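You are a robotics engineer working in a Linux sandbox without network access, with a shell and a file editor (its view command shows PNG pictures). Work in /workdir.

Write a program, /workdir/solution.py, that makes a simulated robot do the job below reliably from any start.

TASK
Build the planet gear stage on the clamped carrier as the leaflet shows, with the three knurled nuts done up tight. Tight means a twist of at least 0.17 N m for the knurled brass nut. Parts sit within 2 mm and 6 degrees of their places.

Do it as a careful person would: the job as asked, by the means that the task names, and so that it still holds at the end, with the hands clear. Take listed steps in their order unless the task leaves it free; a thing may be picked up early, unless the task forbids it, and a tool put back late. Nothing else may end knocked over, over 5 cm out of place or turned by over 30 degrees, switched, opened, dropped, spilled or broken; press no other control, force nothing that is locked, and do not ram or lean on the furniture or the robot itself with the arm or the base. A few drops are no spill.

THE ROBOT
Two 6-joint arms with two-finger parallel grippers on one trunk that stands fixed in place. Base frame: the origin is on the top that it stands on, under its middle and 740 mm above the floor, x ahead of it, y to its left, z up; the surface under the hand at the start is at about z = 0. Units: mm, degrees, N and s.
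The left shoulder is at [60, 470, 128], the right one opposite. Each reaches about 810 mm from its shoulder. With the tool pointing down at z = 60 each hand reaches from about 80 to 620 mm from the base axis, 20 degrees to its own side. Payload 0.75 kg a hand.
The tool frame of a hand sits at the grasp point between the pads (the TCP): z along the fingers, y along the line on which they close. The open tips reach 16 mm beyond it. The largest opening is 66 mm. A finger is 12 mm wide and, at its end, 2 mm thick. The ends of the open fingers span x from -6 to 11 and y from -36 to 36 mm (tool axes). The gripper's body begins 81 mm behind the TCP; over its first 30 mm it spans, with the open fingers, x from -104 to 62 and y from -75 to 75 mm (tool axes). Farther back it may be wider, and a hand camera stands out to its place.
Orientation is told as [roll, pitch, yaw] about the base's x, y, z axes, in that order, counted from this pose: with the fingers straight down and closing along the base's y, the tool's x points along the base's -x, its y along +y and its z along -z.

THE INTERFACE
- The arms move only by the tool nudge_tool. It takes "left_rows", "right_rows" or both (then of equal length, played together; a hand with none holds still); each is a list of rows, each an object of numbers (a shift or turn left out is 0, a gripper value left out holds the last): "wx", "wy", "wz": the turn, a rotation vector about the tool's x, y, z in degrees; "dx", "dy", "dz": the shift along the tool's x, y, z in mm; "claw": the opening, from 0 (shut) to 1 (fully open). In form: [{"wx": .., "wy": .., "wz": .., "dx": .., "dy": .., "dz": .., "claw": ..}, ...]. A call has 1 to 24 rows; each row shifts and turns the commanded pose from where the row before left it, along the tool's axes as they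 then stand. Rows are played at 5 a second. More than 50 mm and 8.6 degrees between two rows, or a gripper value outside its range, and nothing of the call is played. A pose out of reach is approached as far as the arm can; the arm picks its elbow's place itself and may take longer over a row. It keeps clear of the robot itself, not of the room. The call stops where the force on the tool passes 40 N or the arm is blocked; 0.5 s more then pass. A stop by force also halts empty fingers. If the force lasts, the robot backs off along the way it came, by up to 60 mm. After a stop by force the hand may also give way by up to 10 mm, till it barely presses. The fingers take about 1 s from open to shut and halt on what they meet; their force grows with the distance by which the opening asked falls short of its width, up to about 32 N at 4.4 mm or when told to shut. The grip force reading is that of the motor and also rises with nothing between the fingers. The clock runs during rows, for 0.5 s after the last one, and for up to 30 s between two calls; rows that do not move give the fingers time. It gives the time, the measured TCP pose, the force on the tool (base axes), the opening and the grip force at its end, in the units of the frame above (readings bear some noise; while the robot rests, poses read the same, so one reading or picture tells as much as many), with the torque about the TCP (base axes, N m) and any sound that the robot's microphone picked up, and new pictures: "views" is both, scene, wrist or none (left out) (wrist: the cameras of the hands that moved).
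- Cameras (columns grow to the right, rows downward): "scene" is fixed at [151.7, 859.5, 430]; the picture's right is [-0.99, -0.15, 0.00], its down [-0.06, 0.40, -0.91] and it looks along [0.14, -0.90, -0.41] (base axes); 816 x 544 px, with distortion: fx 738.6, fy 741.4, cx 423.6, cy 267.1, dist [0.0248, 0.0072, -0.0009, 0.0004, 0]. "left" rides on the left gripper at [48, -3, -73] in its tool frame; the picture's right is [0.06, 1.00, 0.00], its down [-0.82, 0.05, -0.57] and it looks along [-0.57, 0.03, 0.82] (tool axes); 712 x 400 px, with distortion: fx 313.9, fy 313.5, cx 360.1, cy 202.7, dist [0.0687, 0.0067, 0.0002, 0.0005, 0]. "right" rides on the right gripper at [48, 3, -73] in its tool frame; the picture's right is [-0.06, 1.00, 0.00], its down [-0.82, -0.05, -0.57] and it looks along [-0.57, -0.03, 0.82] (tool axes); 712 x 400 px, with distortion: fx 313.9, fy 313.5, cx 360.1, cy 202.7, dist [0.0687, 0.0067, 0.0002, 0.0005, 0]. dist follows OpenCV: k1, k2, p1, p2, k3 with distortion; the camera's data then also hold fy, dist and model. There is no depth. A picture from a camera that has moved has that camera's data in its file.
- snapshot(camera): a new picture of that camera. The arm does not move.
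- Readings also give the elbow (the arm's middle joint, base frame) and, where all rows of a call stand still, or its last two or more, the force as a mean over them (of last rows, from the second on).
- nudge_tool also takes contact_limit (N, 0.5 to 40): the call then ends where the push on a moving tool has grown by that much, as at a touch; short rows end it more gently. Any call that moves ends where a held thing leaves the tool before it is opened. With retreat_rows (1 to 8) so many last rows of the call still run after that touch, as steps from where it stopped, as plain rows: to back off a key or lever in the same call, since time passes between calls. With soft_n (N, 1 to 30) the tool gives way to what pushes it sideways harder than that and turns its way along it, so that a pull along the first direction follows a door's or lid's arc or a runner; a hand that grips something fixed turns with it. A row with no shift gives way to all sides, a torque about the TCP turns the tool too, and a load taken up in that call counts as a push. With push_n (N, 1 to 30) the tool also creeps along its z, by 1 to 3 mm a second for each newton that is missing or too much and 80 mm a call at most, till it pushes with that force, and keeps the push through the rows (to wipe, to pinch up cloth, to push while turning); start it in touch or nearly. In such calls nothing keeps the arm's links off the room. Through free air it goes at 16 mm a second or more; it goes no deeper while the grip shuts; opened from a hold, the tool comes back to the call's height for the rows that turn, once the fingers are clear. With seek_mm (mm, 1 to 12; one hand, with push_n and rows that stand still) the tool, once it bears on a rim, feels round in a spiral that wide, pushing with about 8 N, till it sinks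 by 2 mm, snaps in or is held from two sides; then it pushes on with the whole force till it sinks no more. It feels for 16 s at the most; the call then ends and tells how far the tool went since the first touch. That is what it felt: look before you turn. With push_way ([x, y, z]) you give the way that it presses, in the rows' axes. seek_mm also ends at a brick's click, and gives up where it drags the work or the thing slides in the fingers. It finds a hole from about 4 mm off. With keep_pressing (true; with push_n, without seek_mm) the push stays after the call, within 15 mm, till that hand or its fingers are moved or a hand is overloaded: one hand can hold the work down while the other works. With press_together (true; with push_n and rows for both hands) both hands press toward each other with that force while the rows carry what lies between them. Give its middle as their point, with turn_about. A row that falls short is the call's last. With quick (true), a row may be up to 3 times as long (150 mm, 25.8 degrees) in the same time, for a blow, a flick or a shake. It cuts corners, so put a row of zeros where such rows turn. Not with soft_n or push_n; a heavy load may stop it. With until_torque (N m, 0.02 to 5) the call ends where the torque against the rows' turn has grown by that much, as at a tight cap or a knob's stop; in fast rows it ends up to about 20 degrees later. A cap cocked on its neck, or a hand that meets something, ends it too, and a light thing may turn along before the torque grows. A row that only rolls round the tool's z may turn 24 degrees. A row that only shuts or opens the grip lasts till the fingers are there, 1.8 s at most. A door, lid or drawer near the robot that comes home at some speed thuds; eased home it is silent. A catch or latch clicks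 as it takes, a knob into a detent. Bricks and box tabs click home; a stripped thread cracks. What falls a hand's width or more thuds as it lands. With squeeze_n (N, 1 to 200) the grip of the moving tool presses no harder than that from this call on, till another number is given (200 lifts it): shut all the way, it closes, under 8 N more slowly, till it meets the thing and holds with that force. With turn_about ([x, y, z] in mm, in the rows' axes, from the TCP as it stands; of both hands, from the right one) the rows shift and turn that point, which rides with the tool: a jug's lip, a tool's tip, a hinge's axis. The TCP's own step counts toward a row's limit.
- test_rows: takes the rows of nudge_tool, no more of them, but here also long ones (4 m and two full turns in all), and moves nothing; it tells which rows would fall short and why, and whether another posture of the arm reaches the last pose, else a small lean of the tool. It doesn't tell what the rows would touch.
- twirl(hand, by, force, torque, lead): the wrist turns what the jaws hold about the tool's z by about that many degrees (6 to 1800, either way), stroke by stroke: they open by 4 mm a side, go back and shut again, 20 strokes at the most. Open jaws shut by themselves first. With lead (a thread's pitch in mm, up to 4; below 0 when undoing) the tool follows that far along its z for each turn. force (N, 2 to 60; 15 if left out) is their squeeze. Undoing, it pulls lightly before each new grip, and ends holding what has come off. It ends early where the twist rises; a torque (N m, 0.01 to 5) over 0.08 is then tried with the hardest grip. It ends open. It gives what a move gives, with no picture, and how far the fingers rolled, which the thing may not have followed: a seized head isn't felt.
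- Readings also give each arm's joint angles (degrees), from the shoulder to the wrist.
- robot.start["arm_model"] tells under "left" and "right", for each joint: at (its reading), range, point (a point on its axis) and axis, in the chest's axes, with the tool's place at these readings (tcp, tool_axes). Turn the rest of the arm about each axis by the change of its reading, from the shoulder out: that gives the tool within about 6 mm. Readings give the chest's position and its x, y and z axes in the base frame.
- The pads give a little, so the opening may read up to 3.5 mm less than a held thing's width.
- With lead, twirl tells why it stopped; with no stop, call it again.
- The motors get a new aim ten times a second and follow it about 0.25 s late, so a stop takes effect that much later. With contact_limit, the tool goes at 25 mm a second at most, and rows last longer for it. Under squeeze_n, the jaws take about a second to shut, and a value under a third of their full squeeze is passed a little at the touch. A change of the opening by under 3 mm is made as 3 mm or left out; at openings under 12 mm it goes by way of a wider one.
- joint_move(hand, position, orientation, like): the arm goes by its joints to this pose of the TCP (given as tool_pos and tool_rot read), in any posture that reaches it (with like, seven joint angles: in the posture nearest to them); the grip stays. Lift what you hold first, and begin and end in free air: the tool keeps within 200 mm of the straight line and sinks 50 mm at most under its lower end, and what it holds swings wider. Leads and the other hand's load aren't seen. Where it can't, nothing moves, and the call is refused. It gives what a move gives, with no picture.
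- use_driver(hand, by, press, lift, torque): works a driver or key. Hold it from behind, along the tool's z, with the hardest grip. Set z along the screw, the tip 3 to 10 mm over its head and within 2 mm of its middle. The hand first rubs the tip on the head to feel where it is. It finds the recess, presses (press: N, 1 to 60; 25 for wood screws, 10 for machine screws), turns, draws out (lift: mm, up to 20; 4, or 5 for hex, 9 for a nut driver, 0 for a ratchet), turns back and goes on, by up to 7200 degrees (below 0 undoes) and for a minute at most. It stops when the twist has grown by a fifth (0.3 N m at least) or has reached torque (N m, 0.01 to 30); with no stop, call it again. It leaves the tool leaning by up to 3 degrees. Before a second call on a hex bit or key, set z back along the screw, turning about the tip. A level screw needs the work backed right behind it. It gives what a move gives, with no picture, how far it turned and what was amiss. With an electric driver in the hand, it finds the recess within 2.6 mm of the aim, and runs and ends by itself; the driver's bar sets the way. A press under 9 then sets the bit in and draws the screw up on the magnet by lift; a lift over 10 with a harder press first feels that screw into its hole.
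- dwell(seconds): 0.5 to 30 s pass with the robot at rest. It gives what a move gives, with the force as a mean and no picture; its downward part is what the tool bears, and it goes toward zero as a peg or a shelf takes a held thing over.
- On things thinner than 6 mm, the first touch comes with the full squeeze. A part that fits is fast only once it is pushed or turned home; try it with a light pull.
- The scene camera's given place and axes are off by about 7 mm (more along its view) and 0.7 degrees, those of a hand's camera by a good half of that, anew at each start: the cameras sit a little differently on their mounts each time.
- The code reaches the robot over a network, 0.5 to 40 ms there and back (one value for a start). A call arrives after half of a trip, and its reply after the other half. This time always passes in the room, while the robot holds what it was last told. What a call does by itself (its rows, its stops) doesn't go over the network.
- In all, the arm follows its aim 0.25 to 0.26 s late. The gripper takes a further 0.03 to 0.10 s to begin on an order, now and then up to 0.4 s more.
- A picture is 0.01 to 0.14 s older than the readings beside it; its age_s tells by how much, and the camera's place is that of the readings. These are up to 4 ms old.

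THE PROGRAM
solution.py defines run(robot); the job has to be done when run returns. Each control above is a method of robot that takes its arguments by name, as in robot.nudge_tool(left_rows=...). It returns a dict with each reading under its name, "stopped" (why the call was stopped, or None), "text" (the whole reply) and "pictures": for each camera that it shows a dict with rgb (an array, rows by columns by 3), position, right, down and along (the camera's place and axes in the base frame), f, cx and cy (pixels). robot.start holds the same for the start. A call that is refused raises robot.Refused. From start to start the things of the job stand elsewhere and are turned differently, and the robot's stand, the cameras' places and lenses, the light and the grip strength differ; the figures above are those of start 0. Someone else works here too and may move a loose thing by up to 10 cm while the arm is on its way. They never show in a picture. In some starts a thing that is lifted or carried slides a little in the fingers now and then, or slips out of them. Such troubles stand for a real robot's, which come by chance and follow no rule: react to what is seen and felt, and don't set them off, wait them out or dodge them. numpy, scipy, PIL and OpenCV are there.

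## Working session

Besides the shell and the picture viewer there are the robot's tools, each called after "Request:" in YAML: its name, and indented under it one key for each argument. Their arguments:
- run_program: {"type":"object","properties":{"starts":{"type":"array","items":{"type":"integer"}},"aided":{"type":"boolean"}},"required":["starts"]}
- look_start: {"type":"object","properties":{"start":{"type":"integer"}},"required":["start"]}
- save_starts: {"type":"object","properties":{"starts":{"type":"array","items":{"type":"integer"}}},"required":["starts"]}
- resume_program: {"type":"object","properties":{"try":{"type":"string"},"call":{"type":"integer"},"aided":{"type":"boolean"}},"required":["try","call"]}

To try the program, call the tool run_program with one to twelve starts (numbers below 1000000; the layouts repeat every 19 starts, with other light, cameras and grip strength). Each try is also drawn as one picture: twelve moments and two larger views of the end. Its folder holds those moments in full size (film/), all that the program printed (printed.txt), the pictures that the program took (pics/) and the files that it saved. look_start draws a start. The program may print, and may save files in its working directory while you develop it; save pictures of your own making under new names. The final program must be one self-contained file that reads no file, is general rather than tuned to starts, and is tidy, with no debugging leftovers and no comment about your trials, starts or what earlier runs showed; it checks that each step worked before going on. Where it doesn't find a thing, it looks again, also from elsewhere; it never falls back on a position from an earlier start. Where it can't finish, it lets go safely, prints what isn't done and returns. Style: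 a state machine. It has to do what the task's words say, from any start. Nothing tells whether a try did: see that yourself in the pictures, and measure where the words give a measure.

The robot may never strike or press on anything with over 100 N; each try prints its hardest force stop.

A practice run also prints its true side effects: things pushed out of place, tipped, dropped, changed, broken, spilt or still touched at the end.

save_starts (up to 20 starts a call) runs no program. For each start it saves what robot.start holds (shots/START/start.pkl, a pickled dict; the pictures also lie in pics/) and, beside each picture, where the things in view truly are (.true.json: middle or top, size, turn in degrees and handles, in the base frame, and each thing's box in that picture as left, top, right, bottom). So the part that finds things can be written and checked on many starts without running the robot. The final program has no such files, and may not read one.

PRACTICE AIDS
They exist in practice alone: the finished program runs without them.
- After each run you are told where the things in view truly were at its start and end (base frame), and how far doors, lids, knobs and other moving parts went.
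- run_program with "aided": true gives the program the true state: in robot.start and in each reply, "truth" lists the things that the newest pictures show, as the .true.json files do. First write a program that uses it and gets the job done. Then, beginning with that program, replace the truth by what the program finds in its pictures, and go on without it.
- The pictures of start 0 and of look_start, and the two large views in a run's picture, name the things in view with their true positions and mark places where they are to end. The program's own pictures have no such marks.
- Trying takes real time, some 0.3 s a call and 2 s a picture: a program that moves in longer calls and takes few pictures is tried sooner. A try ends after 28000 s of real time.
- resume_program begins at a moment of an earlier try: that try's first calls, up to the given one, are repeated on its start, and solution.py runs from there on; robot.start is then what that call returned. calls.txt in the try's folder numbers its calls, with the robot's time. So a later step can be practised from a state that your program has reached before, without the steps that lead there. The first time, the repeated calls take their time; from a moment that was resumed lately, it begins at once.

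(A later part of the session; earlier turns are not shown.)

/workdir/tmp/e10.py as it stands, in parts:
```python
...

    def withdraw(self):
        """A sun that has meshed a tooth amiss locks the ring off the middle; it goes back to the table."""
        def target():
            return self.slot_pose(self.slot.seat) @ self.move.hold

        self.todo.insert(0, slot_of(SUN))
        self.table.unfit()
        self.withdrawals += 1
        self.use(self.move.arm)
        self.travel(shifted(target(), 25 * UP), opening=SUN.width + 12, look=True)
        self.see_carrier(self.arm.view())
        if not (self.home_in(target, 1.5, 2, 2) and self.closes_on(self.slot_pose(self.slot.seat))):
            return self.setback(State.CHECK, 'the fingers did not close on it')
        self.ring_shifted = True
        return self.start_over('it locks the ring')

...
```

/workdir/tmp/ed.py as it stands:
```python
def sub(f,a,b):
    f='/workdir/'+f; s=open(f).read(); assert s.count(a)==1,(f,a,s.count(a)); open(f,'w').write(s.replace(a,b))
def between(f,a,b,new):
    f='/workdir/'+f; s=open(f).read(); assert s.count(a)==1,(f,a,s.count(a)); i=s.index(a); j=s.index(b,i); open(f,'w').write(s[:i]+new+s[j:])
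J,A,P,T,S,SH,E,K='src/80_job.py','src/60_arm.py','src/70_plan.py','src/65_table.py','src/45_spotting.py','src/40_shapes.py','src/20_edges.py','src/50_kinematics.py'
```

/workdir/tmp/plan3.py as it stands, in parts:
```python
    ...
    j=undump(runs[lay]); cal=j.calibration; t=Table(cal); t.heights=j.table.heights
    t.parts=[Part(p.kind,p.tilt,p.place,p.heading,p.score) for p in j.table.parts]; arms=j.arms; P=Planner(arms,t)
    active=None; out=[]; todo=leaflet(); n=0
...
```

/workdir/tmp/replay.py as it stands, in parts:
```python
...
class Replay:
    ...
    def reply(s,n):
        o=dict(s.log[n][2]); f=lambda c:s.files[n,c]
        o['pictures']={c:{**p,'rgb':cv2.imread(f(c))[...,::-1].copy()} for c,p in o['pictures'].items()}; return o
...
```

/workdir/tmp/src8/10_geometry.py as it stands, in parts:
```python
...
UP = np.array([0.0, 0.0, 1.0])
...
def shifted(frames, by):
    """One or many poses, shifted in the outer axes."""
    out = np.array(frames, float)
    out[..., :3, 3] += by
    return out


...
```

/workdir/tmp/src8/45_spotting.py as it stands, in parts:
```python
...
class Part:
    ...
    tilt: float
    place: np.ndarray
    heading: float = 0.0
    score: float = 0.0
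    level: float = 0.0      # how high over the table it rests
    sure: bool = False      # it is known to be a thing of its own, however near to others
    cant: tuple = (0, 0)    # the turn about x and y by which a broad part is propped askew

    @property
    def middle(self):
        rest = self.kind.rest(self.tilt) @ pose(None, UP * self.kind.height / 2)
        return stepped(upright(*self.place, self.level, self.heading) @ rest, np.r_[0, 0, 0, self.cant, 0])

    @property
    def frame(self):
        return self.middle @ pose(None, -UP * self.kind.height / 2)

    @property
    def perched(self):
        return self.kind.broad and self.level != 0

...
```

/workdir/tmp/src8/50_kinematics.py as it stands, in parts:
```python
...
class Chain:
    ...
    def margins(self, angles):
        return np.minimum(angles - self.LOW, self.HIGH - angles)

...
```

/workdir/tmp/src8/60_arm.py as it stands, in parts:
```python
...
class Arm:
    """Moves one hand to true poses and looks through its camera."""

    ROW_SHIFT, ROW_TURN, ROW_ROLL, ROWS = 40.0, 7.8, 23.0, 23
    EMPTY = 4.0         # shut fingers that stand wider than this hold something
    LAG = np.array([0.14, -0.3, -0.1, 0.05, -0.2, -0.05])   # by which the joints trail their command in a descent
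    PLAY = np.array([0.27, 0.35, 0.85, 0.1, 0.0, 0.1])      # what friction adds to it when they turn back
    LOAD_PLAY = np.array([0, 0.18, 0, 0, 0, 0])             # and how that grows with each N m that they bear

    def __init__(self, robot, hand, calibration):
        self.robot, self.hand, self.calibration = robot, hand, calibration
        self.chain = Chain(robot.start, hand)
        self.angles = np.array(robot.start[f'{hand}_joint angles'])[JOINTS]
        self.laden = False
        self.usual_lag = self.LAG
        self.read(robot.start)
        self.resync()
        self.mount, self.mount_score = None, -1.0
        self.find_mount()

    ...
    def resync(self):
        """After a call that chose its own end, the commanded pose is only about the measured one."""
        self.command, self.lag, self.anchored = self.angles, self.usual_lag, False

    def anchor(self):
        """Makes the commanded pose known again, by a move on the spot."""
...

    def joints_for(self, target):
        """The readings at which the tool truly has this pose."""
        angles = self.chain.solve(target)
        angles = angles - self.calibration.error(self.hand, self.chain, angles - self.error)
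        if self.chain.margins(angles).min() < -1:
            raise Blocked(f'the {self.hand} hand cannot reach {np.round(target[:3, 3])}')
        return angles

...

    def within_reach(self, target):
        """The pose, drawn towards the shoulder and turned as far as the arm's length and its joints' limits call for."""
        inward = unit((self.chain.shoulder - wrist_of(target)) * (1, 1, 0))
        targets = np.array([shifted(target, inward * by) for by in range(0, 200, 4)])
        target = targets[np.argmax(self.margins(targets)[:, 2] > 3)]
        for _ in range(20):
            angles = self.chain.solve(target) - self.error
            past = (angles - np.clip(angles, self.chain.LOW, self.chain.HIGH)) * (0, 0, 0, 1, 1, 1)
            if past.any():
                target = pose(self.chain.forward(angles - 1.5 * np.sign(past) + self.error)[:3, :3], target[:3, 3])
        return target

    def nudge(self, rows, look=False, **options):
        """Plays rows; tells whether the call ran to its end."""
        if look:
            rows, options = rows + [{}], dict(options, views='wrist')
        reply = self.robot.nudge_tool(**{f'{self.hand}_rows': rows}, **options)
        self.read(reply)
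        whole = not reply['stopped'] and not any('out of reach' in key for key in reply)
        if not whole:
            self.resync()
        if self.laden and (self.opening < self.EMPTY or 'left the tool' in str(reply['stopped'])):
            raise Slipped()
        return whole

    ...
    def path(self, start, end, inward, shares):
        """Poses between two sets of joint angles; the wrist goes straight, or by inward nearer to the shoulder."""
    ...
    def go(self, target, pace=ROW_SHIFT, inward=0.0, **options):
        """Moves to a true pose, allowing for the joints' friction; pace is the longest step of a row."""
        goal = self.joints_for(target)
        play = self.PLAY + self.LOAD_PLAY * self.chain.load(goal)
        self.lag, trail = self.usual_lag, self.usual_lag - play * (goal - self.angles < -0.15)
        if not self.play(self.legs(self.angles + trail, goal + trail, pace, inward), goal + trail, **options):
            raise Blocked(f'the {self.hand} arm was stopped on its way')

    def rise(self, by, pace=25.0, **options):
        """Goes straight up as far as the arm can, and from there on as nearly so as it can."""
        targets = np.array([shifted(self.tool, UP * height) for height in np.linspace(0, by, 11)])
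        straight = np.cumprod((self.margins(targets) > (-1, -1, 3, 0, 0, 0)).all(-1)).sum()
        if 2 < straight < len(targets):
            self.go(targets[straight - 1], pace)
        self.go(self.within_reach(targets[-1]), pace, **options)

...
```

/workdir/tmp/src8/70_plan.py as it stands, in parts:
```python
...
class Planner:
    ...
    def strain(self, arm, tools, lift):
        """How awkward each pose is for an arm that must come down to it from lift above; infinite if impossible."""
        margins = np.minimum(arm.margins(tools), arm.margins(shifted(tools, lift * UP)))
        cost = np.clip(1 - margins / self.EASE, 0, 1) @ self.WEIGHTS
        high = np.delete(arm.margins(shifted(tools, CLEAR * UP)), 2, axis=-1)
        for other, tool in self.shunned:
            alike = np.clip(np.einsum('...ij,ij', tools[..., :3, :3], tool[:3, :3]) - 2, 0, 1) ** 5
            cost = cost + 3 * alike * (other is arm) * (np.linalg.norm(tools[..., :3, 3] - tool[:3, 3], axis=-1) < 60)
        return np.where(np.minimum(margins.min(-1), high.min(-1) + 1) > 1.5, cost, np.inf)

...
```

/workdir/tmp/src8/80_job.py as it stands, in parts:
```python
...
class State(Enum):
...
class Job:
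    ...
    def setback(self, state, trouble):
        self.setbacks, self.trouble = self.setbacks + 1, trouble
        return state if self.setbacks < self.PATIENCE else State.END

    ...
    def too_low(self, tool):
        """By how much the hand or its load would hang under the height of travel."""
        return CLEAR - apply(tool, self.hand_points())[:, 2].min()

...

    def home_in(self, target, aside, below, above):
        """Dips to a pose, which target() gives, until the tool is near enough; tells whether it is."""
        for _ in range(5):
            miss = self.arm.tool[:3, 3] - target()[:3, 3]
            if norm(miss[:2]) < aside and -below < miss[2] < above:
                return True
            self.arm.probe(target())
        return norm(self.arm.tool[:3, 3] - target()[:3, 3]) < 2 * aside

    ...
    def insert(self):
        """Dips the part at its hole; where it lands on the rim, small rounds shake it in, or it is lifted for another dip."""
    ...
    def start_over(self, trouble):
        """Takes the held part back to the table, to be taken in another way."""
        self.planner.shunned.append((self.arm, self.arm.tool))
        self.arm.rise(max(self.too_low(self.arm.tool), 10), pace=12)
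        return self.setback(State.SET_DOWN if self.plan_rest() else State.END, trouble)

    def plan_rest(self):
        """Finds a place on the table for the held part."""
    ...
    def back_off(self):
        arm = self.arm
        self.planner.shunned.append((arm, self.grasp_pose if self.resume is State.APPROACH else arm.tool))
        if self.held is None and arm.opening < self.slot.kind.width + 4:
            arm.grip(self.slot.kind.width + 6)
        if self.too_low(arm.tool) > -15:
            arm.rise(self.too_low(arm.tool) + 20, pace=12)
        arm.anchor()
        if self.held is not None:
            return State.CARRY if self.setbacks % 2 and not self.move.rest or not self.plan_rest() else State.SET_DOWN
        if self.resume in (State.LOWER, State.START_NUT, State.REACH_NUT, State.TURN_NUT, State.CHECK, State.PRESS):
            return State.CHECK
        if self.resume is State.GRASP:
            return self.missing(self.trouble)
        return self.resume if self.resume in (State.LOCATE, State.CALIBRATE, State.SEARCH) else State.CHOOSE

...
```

```bash
cd /workdir; cat > tmp/e1.py <<'E'
import sys; sys.path.insert(0,'tmp')
from ed import *
sub(A,"""    LAG = np.array(""","""    BENT = 35.0         # degrees from its limit, from where on the elbow is well bent
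    LAG = np.array(""")
sub(A,"""        self.laden = False
        self.usual_lag""","""        self.laden = False
        self.stretched = 26.0       # with the elbow nearer to its limit than this, friction may read as a blow
        self.usual_lag""")
sub(A,"""    def within_reach(self, target):""","""    def within_reach(self, target, bend=3.0):""")
sub(A,"""self.margins(targets)[:, 2] > 3)]""","""self.margins(targets)[:, 2] > bend)]""")
sub(A,"""        if not whole:
            self.resync()
""","""        if not whole:
            self.resync()
        if 'force' in str(reply['stopped']) and self.bend < self.BENT:
            self.stretched = max(self.stretched, min(self.bend + 18, self.BENT + 5))
""")
sub(A,"""    def joints_for(self, target):""","""    @property
    def bend(self):
        return self.chain.margins(self.angles)[2]

    def joints_for(self, target):""")
sub(P,"""        cost = np.clip(1 - margins / self.EASE, 0, 1) @ self.WEIGHTS
""","""        cost = np.clip(1 - margins / self.EASE, 0, 1) @ self.WEIGHTS + ((arm.stretched - margins[..., 2]).clip(0) / 6) ** 2
""")
sub(J,"""    def home_in(self""","""    def withdraw(self):
        \"\"\"Lifts the hand clear of the work; a stretched arm sags as it sets off, so it is drawn in slowly.\"\"\"
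        arm = self.arm
        if self.too_low(arm.tool) > 10:
            arm.rise(self.too_low(arm.tool), pace=12)
        over = shifted(arm.tool, UP * max(self.too_low(arm.tool) + 30, 0))
        arm.go(arm.within_reach(over, Arm.BENT), pace=8)

    def home_in(self""")
sub(J,"""        self.arm.rise(max(self.too_low(self.arm.tool), 10), pace=12)
        return self.setback(State.SET_DOWN""","""        self.withdraw()
        return self.setback(State.SET_DOWN""")
sub(J,"""        if self.too_low(arm.tool) > -15:
            arm.rise(self.too_low(arm.tool) + 20, pace=12)
        arm.anchor()
        if self.held is not None:
            return State.CARRY if self.setbacks % 2 and not self.move.rest or not self.plan_rest() else State.SET_DOWN
""","""        again = self.setbacks % 2 and arm.bend > Arm.BENT
        self.withdraw()
        arm.anchor()
        if self.held is not None:
            return State.CARRY if again and not self.move.rest or not self.plan_rest() else State.SET_DOWN
""")
E
python tmp/e1.py; sed -i 's/arms=j.arms; P=/arms=j.arms; [a.__dict__.setdefault("stretched",float(os.environ.get("ST",26))) for a in arms]; P=/' tmp/plan3.py
(timeout 280 python tmp/plan3.py src 0 2 > tmp/p9a.txt 2>&1 &  timeout 280 python tmp/plan3.py src 1 2 > tmp/p9b.txt 2>&1; wait); cat tmp/p9a.txt tmp/p9b.txt | sort -n; grep EXAMINED runs/042_start216/out.txt | cut -c1-130; grep -n "def examine_broad" -A42 src/45_spotting.py
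```

```text
0 [338. -28.] detours 0 pinR0 p71 c50/44 | pinL0 p82 c48/42 | pinL12 p123 c48/41 | busR0 p60 c53/48 | busR0 p104 c54/49 | busL12 p143 c52/47 | plaR0 p80 c53/48 | plaL0 p112 c51/46 | plaL8 p69 c45/39 | rinR0 p139 c58/53 | sunR0 p112 c55/49 | plaL16 p47 c51/47 | beaR0 p118 c59/57 | nutR0 p101 c44/40 [r0 328 e49] | nutR0 p138 c65/62 [r0 328 e69] | nutR0 p124 c65/61 [r0 328 e68]
1 [140. -27.] detours 1 pinL8 p99 c57/52 | pinL16 p102 c76/72 | pinL32 p111 -> | pinR8 p73 c90/87 | busL8 p97 c59/55 | busL16 p114 c77/74 | busR12 p59 c91/88 | plaR0 p53 c84/81 | plaL16 p138 c78/74 | plaL24 p142 c47/42 | rinR20 p147 c92/89 | sunR16 p130 c79/75 | plaR8 p142 c84/81 | beaR8 p142 c82/80 | nutR4 p119 c73/71 [r8 328 e72] | nutR16 p137 c84/81 [r16 64 e87] | nutR4 p117 c88/86 [r4 328 e96]
2 [232. -24.] detours 3 pinL0 p108 c52/46 | pinL0 p103 c68/63 | pinR4 p85 c82/78 | busL4 p139 c48/42 | busL28 p93 -> | busL0 p113 c70/66 | busL60 p137 -> | busL0 p137 c50/45 | plaL0 p85 c55/50 | plaR0 p76 c72/68 | plaL36 p129 -> | plaL0 p138 c51/46 | rinR0 p142 c78/75 | sunR0 p140 c73/69 | plaR4 p97 c71/68 | beaR4 p76 c74/72 | nutR0 p101 c66/63 [r0 328 e69] | nutR0 p122 c80/77 [r0 328 e82] | nutR0 p112 c82/79 [r0 328 e85]
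3 [ 337. -126.] detours 3 pinR8 p54 c89/85 | pinR20 p51 c101/98 | pinL0 p92 -> | pinR0 p91 c93/90 | busR16 p53 c98/95 | busL24 p121 -> | busR0 p92 c85/81 | busR32 p49 -> | busR0 p114 c95/92 | plaR0 p70 c83/80 | plaR0 p67 c85/82 | plaR16 p58 c88/85 | rinR0 p139 c85/81 | sunR0 p82 c84/80 | plaR8 p143 c78/76 | beaR0 p118 c87/85 | nutR0 p103 c79/76 [r0 328 e81] | nutR0 p128 c92/90 [r0 328 e95] | nutR0 p130 c90/87 [r0 328 e92]
4 [341. -24.] detours 0 pinL12 p53 c46/39 | pinL12 p144 c45/38 | pinL12 p69 c51/45 | busL8 p117 c43/37 | busL0 p117 c51/46 | busL8 p99 c43/36 | plaL8 p104 c43/36 | plaL0 p141 c52/47 | plaL8 p53 c45/39 | rinR0 p108 c58/53 | sunR0 p81 c53/47 | plaR16 p143 c69/67 | beaR12 p69 c46/43 | nutR0 p123 c42/37 [r4 328 e54] | nutR0 p138 c64/61 [r0 328 e67] | nutR16 p49 c52/48 [r0 328 e66]
5 [285.  27.] detours 1 pinL0 p129 c62/58 | pinL0 p140 c77/73 | pinL0 p85 c61/56 | busR0 p95 c42/35 | busR8 p51 c55/50 | busL12 p131 c50/45 | plaL0 p119 c65/61 | plaL0 p65 c79/76 | plaL4 p141 c58/54 | rinR0 p118 c50/44 | sunR0 p98 c43/35 | plaR0 p133 c47/43 | beaR16 p144 c46/43 | nutR8 p120 c46/42 [l0 328 e77] | nutR4 p130 c49/45 [r0 328 e58] | nutR32 p140 -> | nutR0 p138 c56/53 [r0 328 e60]
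6 [339. -23.] detours 0 pinR12 p54 c67/63 | pinL0 p105 c50/44 | pinL8 p68 c44/37 | busL8 p116 c45/38 | busL0 p112 c52/47 | busL8 p96 c44/38 | plaL8 p91 c44/38 | plaL0 p65 c53/48 | plaL8 p138 c46/40 | rinR0 p115 c56/51 | sunR0 p98 c53/47 | plaR0 p113 c56/53 | beaR0 p73 c57/55 | nutL0 p87 c44/39 [l0 328 e48] | nutR0 p104 c64/60 [r0 328 e67] | nutR0 p66 c63/60 [r0 328 e66]
7 [337.  74.] detours 1 pinL0 p121 c67/62 | pinL4 p50 c80/76 | pinR32 p51 -> | pinL0 p81 c68/64 | busL0 p136 c69/65 | busL0 p139 c83/80 | busL4 p74 c65/61 | plaL0 p118 c69/65 | plaL0 p122 c84/80 | plaL12 p82 c55/51 | rinR8 p128 c43/37 | sunR20 p116 c47/40 | plaR16 p128 c44/39 | beaR16 p117 c44/41 | nutL20 p51 c94/92 [l0 328 e81] | nutR12 p121 c41/36 [l0 328 e82] | nutR12 p138 c45/40 [l0 328 e66]
8 [386.  18.] detours 1 pinL8 p96 c46/40 | pinL0 p115 c55/50 | pinL8 p131 c48/42 | busL8 p108 c46/40 | busL12 p144 c47/41 | busL12 p145 c61/57 | plaL8 p120 c47/41 | plaL0 p68 c58/53 | plaL4 p55 c46/40 | rinR0 p135 c50/45 | sunR12 p97 c43/35 | plaR12 p107 c48/44 | beaR8 p56 c42/39 | nutR0 p91 -> | nutL0 p56 c48/44 [l0 328 e52] | nutR8 p137 c46/42 [l0 328 e55] | nutR8 p116 c46/41 [r7 328 e50]
9 [341. -23.] detours 0 pinR0 p68 c47/41 | pinL0 p64 c50/44 | pinL8 p138 c45/38 | busL8 p131 c45/38 | busL8 p56 c47/41 | busR0 p57 c69/66 | plaL8 p130 c45/38 | plaL0 p137 c53/48 | plaL8 p77 c45/39 | rinR0 p123 c58/53 | sunR0 p136 c53/47 | plaR0 p99 c56/53 | beaR0 p90 c57/55 | nutR4 p108 c46/42 [r4 328 e54] | nutR0 p113 c64/61 [r0 328 e67] | nutR8 p129 c54/51 [r0 328 e66]
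10 [337. -30.] detours 1 pinL12 p111 c46/40 | pinL0 p111 c47/41 | pinL12 p122 c47/40 | busL12 p74 c47/41 | busR8 p51 c45/39 | busL16 p143 c60/56 | plaL12 p107 c48/42 | plaL0 p123 c50/45 | plaL12 p80 c50/45 | rinR0 p130 c59/55 | sunR0 p94 c56/50 | plaR0 p118 c59/56 | beaR0 p114 c60/58 | nutR0 p105 c46/41 [r0 328 e50] | nutR0 p127 c66/63 [r0 328 e69] | nutR32 p90 -> | nutR0 p88 c66/62 [r0 328 e69]
12 [287. -76.] detours 0 pinR4 p50 c82/78 | pinL12 p136 c58/53 | pinL16 p140 c43/36 | busR0 p76 c80/76 | busL4 p102 c42/35 | busL16 p105 c45/39 | plaL12 p140 c42/35 | plaL4 p116 c43/36 | plaL16 p143 c49/43 | rinR20 p143 c59/55 | sunR0 p136 c80/76 | plaR0 p96 c84/81 | beaR0 p107 c84/82 | nutR0 p107 c74/72 [r0 328 e77] | nutR0 p132 c88/85 [r0 328 e90] | nutR8 p142 c82/80 [r0 328 e90]
13 [330. -26.] detours 0 pinL8 p76 c44/36 | pinL0 p132 c51/45 | pinL8 p98 c42/35 | busR0 p108 c54/49 | busL0 p126 c54/49 | busR8 p50 c74/70 | plaL8 p129 c47/41 | plaL0 p139 c54/50 | plaL12 p53 c54/49 | rinR0 p108 c61/56 | sunR0 p131 c56/50 | plaR12 p143 c49/45 | beaR0 p91 c60/58 | nutR0 p125 c46/42 [r0 328 e50] | nutR12 p137 c54/51 [r0 328 e70] | nutR4 p71 c62/59 [r0 328 e69]
14 [340.  78.] detours 1 pinL0 p113 c68/63 | pinL4 p83 c80/77 | pinL12 p142 c60/56 | busL0 p113 c70/66 | busL0 p88 c84/81 | busL0 p122 c71/67 | plaL0 p125 c70/66 | plaL0 p121 c84/81 | plaL8 p53 c62/58 | rinL0 p51 c76/72 | FAIL sun | plaR16 p131 c40/35 | beaR0 p89 -> | beaL0 p60 c75/73 | nutL0 p97 c78/76 [l0 328 e81] | nutR16 p139 c47/42 [l0 328 e83] | nutR16 p140 c48/43 [l0 328 e67]
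15 [286.  26.] detours 1 pinL0 p68 c62/57 | pinL8 p143 c71/67 | pinL16 p144 c50/45 | busL0 p121 c64/60 | busL0 p110 c78/75 | busL8 p93 c53/48 | plaL0 p116 c64/60 | plaL0 p49 c79/75 | plaR8 p84 c57/53 | rinR12 p132 c75/72 | sunR0 p105 c43/35 | plaR0 p82 c47/43 | beaR0 p72 c48/45 | nutR8 p126 c46/41 [l0 328 e77] | nutR0 p107 c54/51 [r0 328 e58] | nutR40 p139 -> | nutR0 p138 c57/53 [r0 328 e60]
16 [383.  25.] detours 1 pinL8 p56 c46/40 | pinL0 p107 c57/52 | pinL4 p71 c45/39 | busL4 p109 c43/36 | busL0 p115 c59/55 | busL8 p140 c53/48 | plaL4 p88 c43/37 | plaL4 p110 c57/52 | plaL16 p50 c67/64 | rinR0 p90 c46/40 | sunL4 p57 c46/38 | plaR12 p53 c45/41 | beaR12 p67 c45/42 | nutR0 p82 -> | nutL0 p55 c51/47 [l0 328 e55] | nutR8 p75 c45/40 [l0 328 e57] | nutR8 p138 c45/40 [r7 328 e48]
17 [283.  26.] detours 0 pinL0 p109 c63/58 | pinL0 p129 c78/74 | pinR0 p52 c60/56 | busL0 p111 c65/61 | busL0 p137 c80/76 | busL4 p141 c59/55 | plaL4 p77 c60/56 | plaL16 p117 c72/69 | plaL16 p146 c50/45 | rinR0 p113 c51/45 | sunR0 p133 c44/36 | plaR0 p71 c48/44 | beaR0 p84 c49/46 | nutR8 p117 c46/42 [l0 328 e78] | nutR0 p97 c55/51 [r0 328 e58] | nutR0 p136 c57/54 [r0 328 e61]
18 [386. -72.] detours 4 pinR0 p86 c53/47 | pinR12 p80 c49/43 | pinL0 p124 -> | pinR0 p67 c71/67 | busR4 p51 c60/56 | busL16 p133 c46/40 | busL0 p102 -> | busR0 p55 c73/70 | plaR4 p92 c50/44 | plaL0 p93 -> | plaR0 p56 c59/55 | plaL0 p72 -> | plaR0 p56 c74/70 | rinR0 p134 c65/61 | sunR4 p142 c54/48 | plaR0 p127 c62/59 | beaR4 p70 c59/56 | nutR0 p66 c49/45 [r0 328 e53] | nutR0 p84 c70/67 [r0 328 e73] | nutR16 p48 c55/51 [r0 328 e69]
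201 540s   EXAMINED ring cant [-23.7  12.2] heading 0 [301.9   5.5  18.1] level 9.1 score 0.00 truly [([301.0, -1.0, 31.0], 26, -1
205 558s   EXAMINED ring cant [ 13.4 -10. ] heading 0 [303.4  -0.9  24.9] level 15.9 score 0.32 truly [([301.0, -1.0, 31.0], 26, -
209 577s   EXAMINED ring cant [25.3 -8.6] heading 0 [302.5  -5.2  28.8] level 19.8 score 0.54 truly [([301.0, -1.0, 31.0], 26, -10
268 700s   EXAMINED ring cant [20.  -5.2] heading 0 [337.3  68.4  29.6] level 20.6 score 0.43 truly [([363.0, 43.0, 41.0], 27, -10
282 759s   EXAMINED ring cant [-11.3  25.1] heading 0 [663.5 510.7  70.5] level 61.5 score 0.14 truly [([363.0, 43.0, 41.0], 27, -
286 777s   EXAMINED ring cant [17.5 -1.2] heading 0 [336.7  83.8   8.2] level -0.8 score 0.00 truly [([363.0, 43.0, 41.0], 27, -10
289 790s   EXAMINED ring cant [ 0.6 15.9] heading 0 [625.9 502.5  59.4] level 50.4 score 0.17 truly [([363.0, 43.0, 41.0], 27, -10
294 808s   EXAMINED ring cant [10.8 10.2] heading 0 [668.7 488.   21. ] level 12.0 score 0.19 truly [([363.0, 43.0, 41.0], 27, -10
298 823s   EXAMINED ring cant [14.8 19.4] heading 0 [671.9 492.7  37.1] level 28.1 score 0.22 truly [([363.0, 43.0, 41.0], 27, -10
304 844s   EXAMINED ring cant [18.6 33.3] heading 0 [628.4 558.7  34.5] level 25.5 score 0.18 truly [([363.0, 43.0, 41.0], 27, -10
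309 863s   EXAMINED ring cant [10.1 35.3] heading 0 [667.5 523.4  62.8] level 53.8 score 0.18 truly [([363.0, 43.0, 41.0], 27, -10
314 884s   EXAMINED ring cant [15.1  0.8] heading 0 [638.4 491.1  50.5] level 41.5 score 0.19 truly [([363.0, 43.0, 41.0], 27, -10
323 925s   EXAMINED ring cant [ 9.7 22.3] heading 0 [670.2 498.2  57.7] level 48.7 score 0.22 truly [([363.0, 43.0, 41.0], 27, -10
327 946s   EXAMINED ring cant [-18.6 -27.6] heading 0 [332.4  79.4  44.1] level 35.1 score 0.25 truly [([363.0, 43.0, 41.0], 27, -
329 960s   EXAMINED ring cant [ -0.7 -32.5] heading 0 [330.3  72.9  32. ] level 23.0 score 0.35 truly [([363.0, 43.0, 41.0], 27, -
332 980s   EXAMINED ring cant [28.3 -0.6] heading 0 [339.4  88.7  -2.6] level -11.6 score 0.00 truly [([363.0, 43.0, 41.0], 27, -1
344 1024s   EXAMINED ring cant [-40.4  -0.1] heading 0 [ 690.4 -185.1   -1.7] level -10.7 score 0.00 truly [([363.0, 43.0, 41.0], 
349 1043s   EXAMINED ring cant [-4.4 21.5] heading 0 [ 617.  -124.5   38.4] level 29.4 score 0.20 truly [([363.0, 43.0, 41.0], 27,
355 1058s   EXAMINED ring cant [-33.7  -0.1] heading 0 [ 688.3 -134.7  -16.3] level -25.3 score 0.00 truly [([363.0, 43.0, 41.0], 
360 1078s   EXAMINED ring cant [10.4 -4.4] heading 0 [ 625.1 -123.4   43.7] level 34.7 score 0.19 truly [([363.0, 43.0, 41.0], 27,
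373 1139s   EXAMINED ring cant [19.8 30.5] heading 0 [678.6 490.2  37.4] level 28.4 score 0.16 truly [([363.0, 43.0, 41.0], 27, -1
377 1155s   EXAMINED ring cant [18.5 -3.7] heading 0 [630.4 522.5  62.2] level 53.2 score 0.23 truly [([363.0, 43.0, 41.0], 27, -1
183:def examine_broad(views, lead):
184-    """The same for the ring or the plate, which may have come down askew on other things."""
185-    shape, part = lead.kind.outline.moved(0, 0, -lead.kind.height / 2), replace(lead)
186-    cants = [(0, 0)] + [polar(by, way) for by in (15, 30) for way in range(0, 360, 60)]
187-    starts = [views[0].search(shape, replace(lead, level=level, cant=cant).middle, 60) for level in (5, 30, 55) for cant in cants]
188-    fits = sorted((views[0].fit(shape, start, [20, 20, 20, 12, 12, 1], reaches=(9, 6, 4, 3, 2)) for start in starts), key=SCORE)
189-    pairs = [(fit, views[1].find(shape, fit.pose, np.diag(np.square([2.5, 2.5, 2.5, 4, 4, 1])))) for fit in fits[-10:]]
190-    above, beside = max(pairs, key=lambda pair: pair[0].score * pair[1].score)
191-    part.perch(beside.pose)
192-    if norm(part.cant) < 4 and part.level < 6:
193-        part.level, part.cant = 0.0, (0, 0)
194-    fit = np.prod([settle(view, part, 3) for view in views[::-1]]) ** 0.5
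195-    lowest = apply(part.frame, part.kind.hoops)[..., 2].min()
196-    plausible = norm(above.pose[:3, 3] - beside.pose[:3, 3]) < 9 and norm(part.cant) < 45 and -6 < lowest < STAGE_TOP
197-    return replace(part, score=fit * plausible)
198-
199-
200-def glint(view, part):
201-    """How streaked the part's place is: about 1 on a small steel part, and much less on paper or plastic of its grey."""
202-    body = cv2.erode(filled(part.pieces(view), view.free.shape).astype(np.uint8), np.ones((3, 3))) > 0
203-    if not (part.kind.grey and (body & view.free).any()):
204-        return 1.0
205-    return min(view.edge_maps.max(0)[body & view.free].mean() / 0.65, 1.2)
206-
207-
208-def triangulated(views, part):
209-    """The part with the height, and if it lies the tilt and the heading, that suit all views."""
210-    def fitted(tilt, turn, leeway=4):
211-        return [matched(view, replace(sight, tilt=sight.tilt + tilt, heading=sight.heading + turn), leeway)
212-                for view, sight in zip(views, sights)]
213-
214-    sights = [replace(part) for _ in views]
215-    if part.lying:
216-        sights = fitted(0, 0, 20)
217-        for step in (14, 14, 7, 7, 3):
218-            steps = [(0, 0), (step, 0), (-step, 0), (0, step / 2), (0, -step / 2)]
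219-            sights = max((fitted(*change) for change in steps), key=lambda fits: sum(map(SCORE, fits)))
220-    else:
221-        settle(views[1], sights[1], 12)
222-    rays = [unit(sight.middle[:3, 3] - view.eye) for view, sight in zip(views, sights)]
223-    across = [np.eye(3) - np.outer(ray, ray) for ray in rays]
224-    seen = sights[0]
225-    pulls = [matrix @ (view.eye - seen.middle[:3, 3]) for matrix, view in zip(across, views)]
```

```bash
cd /workdir; python - <<'E'
import cv2,numpy as np,glob
fs=['0201_top','0201_side','0205_top','0205_side','0268_top','0268_side']
ims=[cv2.resize(cv2.imread(f'runs/042_start216/ov/{f}.jpg'),(712,400),interpolation=cv2.INTER_AREA) for f in fs]
cv2.imwrite('tmp/m042.png',np.vstack([np.hstack(ims[i:i+2]) for i in range(0,6,2)]))
E
sed -n 75,168p src/65_table.py
```

```text
        return replace(lead, sure=lead.sure or bool(last and last.sure))

    def blank_known(self, view, kind, but=None):
        """Takes from the view's free pixels those of known things that have the colour of a kind of part."""
        parts = [part for part in self.parts + self.fitted if part.sure and (kind.grey or not part.kind.grey)]
        pieces = [piece for part in parts if not (but and but.resembles(part)) for piece in part.pieces(view)]
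        for x, y, _, radius, z0, z1 in CARRIER.tubes if kind.grey else ():
            pieces.append(view.project(apply(self.calibration.carrier, np.add(hoop(radius, z0) + hoop(radius, z1), (x, y, 0)))))
        return view.without(grown(filled(pieces, view.free.shape), 4))

    def traces(self, view):
        """Where the view shows the stray part's colour in a place that was seen bare before; scored by their size."""
        kind, view = self.stray, self.blank_known(view, self.stray)
        mask = (view.metals[int(kind.grey)] > 0.7) & (view.tint[..., 2] > -1.3) & view.free
        pixels = np.argwhere(mask)[:, ::-1]
        for level in self.LEVELS if len(pixels) else ():
            if level < view.eye[2] - 40:
                mask[tuple(pixels[self.under(self.heights, view.on_level(pixels, level + 3)) > level + 12].T[::-1])] = False
        for pixel, area in patches(view, cv2.morphologyEx(mask.astype(np.uint8), cv2.MORPH_OPEN, np.ones((2, 2))) > 0):
            ray = np.array([view.on_level(pixel, level + 8)[0] for level in range(60, -1, -4)])
            point = ray[np.argmax(self.support(ray) > ray[:, 2] - 10)]
            distance = norm(point - view.eye)
            size = area * (distance / view.focal[0]) ** 2 / kind.area
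            if distance < 520 and 0.15 < size < 3 and norm(point[:2] - self.calibration.carrier[:2, 3]) < self.RANGE:
                yield Part(kind, 0, point[:2], score=min(size, 1 / size), level=self.support(point))

    def support(self, points):
        """The height of the carrier's broad surfaces, or of the table, under these points."""
        local = apply(inverse(self.calibration.carrier), points)
        levels = BASE_TOP * (abs(local[..., :2]) < BASE).all(-1)
        for x, y, inner, outer, _, top in self.built.tubes[self.built.tubes[:, 3] > 11]:
            apart = np.hypot(local[..., 0] - x, local[..., 1] - y)
            levels = np.maximum(levels, top * (apart < outer) * (apart >= inner))
        return levels

    def carve(self, view, known):
        """Lowers the heights wherever the view shows the bare table, or known things, through them."""
        doubtful = view.marked | (view.cast[..., 0] > 0.08) & (view.cast[..., 2] < 0) | (view.cast[..., 2] < -0.55)
        blocked = grown(doubtful & ~grown(known, 8) | ~view.free, 4)
        for level in self.LEVELS:
            pixels = view.project(np.insert(self.cells, 2, level + 3, axis=-1).reshape(-1, 3))
            clear = view.shows(pixels)
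            clear[clear] = ~blocked[tuple(np.round(pixels[clear]).astype(int).T[::-1])]
            self.heights[clear.reshape(self.SIZE) & (self.heights > level)] = level

    def forget(self, part):
        self.parts = [other for other in self.parts if not overlap(other, part)]

    def credible(self, kind):
        """The parts of a kind that the views bear out, the surest first."""
        parts = [part for part in self.parts if part.kind is kind and part.score > 0.12
                 and not any(overlap(part, other) and other.score > part.score for other in self.parts)]
        return sorted(parts, key=lambda part: -part.score)

    def relief(self, without=None):
        """How high things rise over each cell, with the carrier and the loose parts."""
        heights = self.heights.copy()
        local = (self.cells - self.calibration.carrier[:2, 3]) @ self.calibration.carrier[:2, :2]
        stamps = [((abs(local) < BASE + 4).all(-1), BASE_TOP)]
        stamps += [(np.linalg.norm(local - (x, y), axis=-1) < radius + 5, top) for x, y, _, radius, _, top in self.built.tubes]
        for part in self.parts:
            if not (without and overlap(part, without)):
                points = apply(part.frame, part.kind.hoops).reshape(-1, 3)
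                reach = np.linalg.norm(points[:, :2] - part.place, axis=1).max() + 5
                stamps.append((np.linalg.norm(self.cells - part.place, axis=-1) < reach, points[:, 2].max()))
        for cells, height in stamps:
            heights[cells] = np.maximum(heights[cells], height)
        return heights

    def gap(self, points, without):
        """How near each point comes to the carrier, to a part that is sure to stand there, or to another thing's core."""
        local = apply(inverse(self.calibration.carrier), points + self.calibration.table * UP)
        base = (np.concatenate([abs(local[..., :2]), local[..., 2:]], -1) - (*BASE, BASE_TOP)).max(-1)
        parts = Shape(tubes=[(*part.place, part.kind.bore, *cylinder) for part in self.parts
                             for cylinder in part.kind.profile if part.sure and not overlap(part, without)])
        core = self.under(cv2.erode(self.heights, np.ones((3, 3))), points) > np.maximum(points[..., 2], 0)
        return np.min([base, self.built.gap(local), parts.gap(points), np.where(core, 1.0, np.inf)], 0)

    def under(self, relief, points):
        index = np.clip(np.round((points[..., :2] - self.CORNER) / self.CELL).astype(int), 0, np.array(self.SIZE) - 1)
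        return relief[index[..., 0], index[..., 1]]

    def widened(self, relief, by):
        size = 2 * round(by / self.CELL) + 1
        return cv2.dilate(relief, cv2.getStructuringElement(cv2.MORPH_ELLIPSE, (size, size)))

    def crowding(self, relief, points):
        """How badly each set of points runs into things or comes near them."""
        cost = 0.0
        for heights, weight in ((relief, 3.0), (self.widened(relief, 16), 0.7)):
            depth = np.clip((self.under(heights, points) - points[..., 2]) / 8, 0, 1)
            cost = cost + weight * (depth.max(-1) + 8 * depth.mean(-1))
        return cost
```

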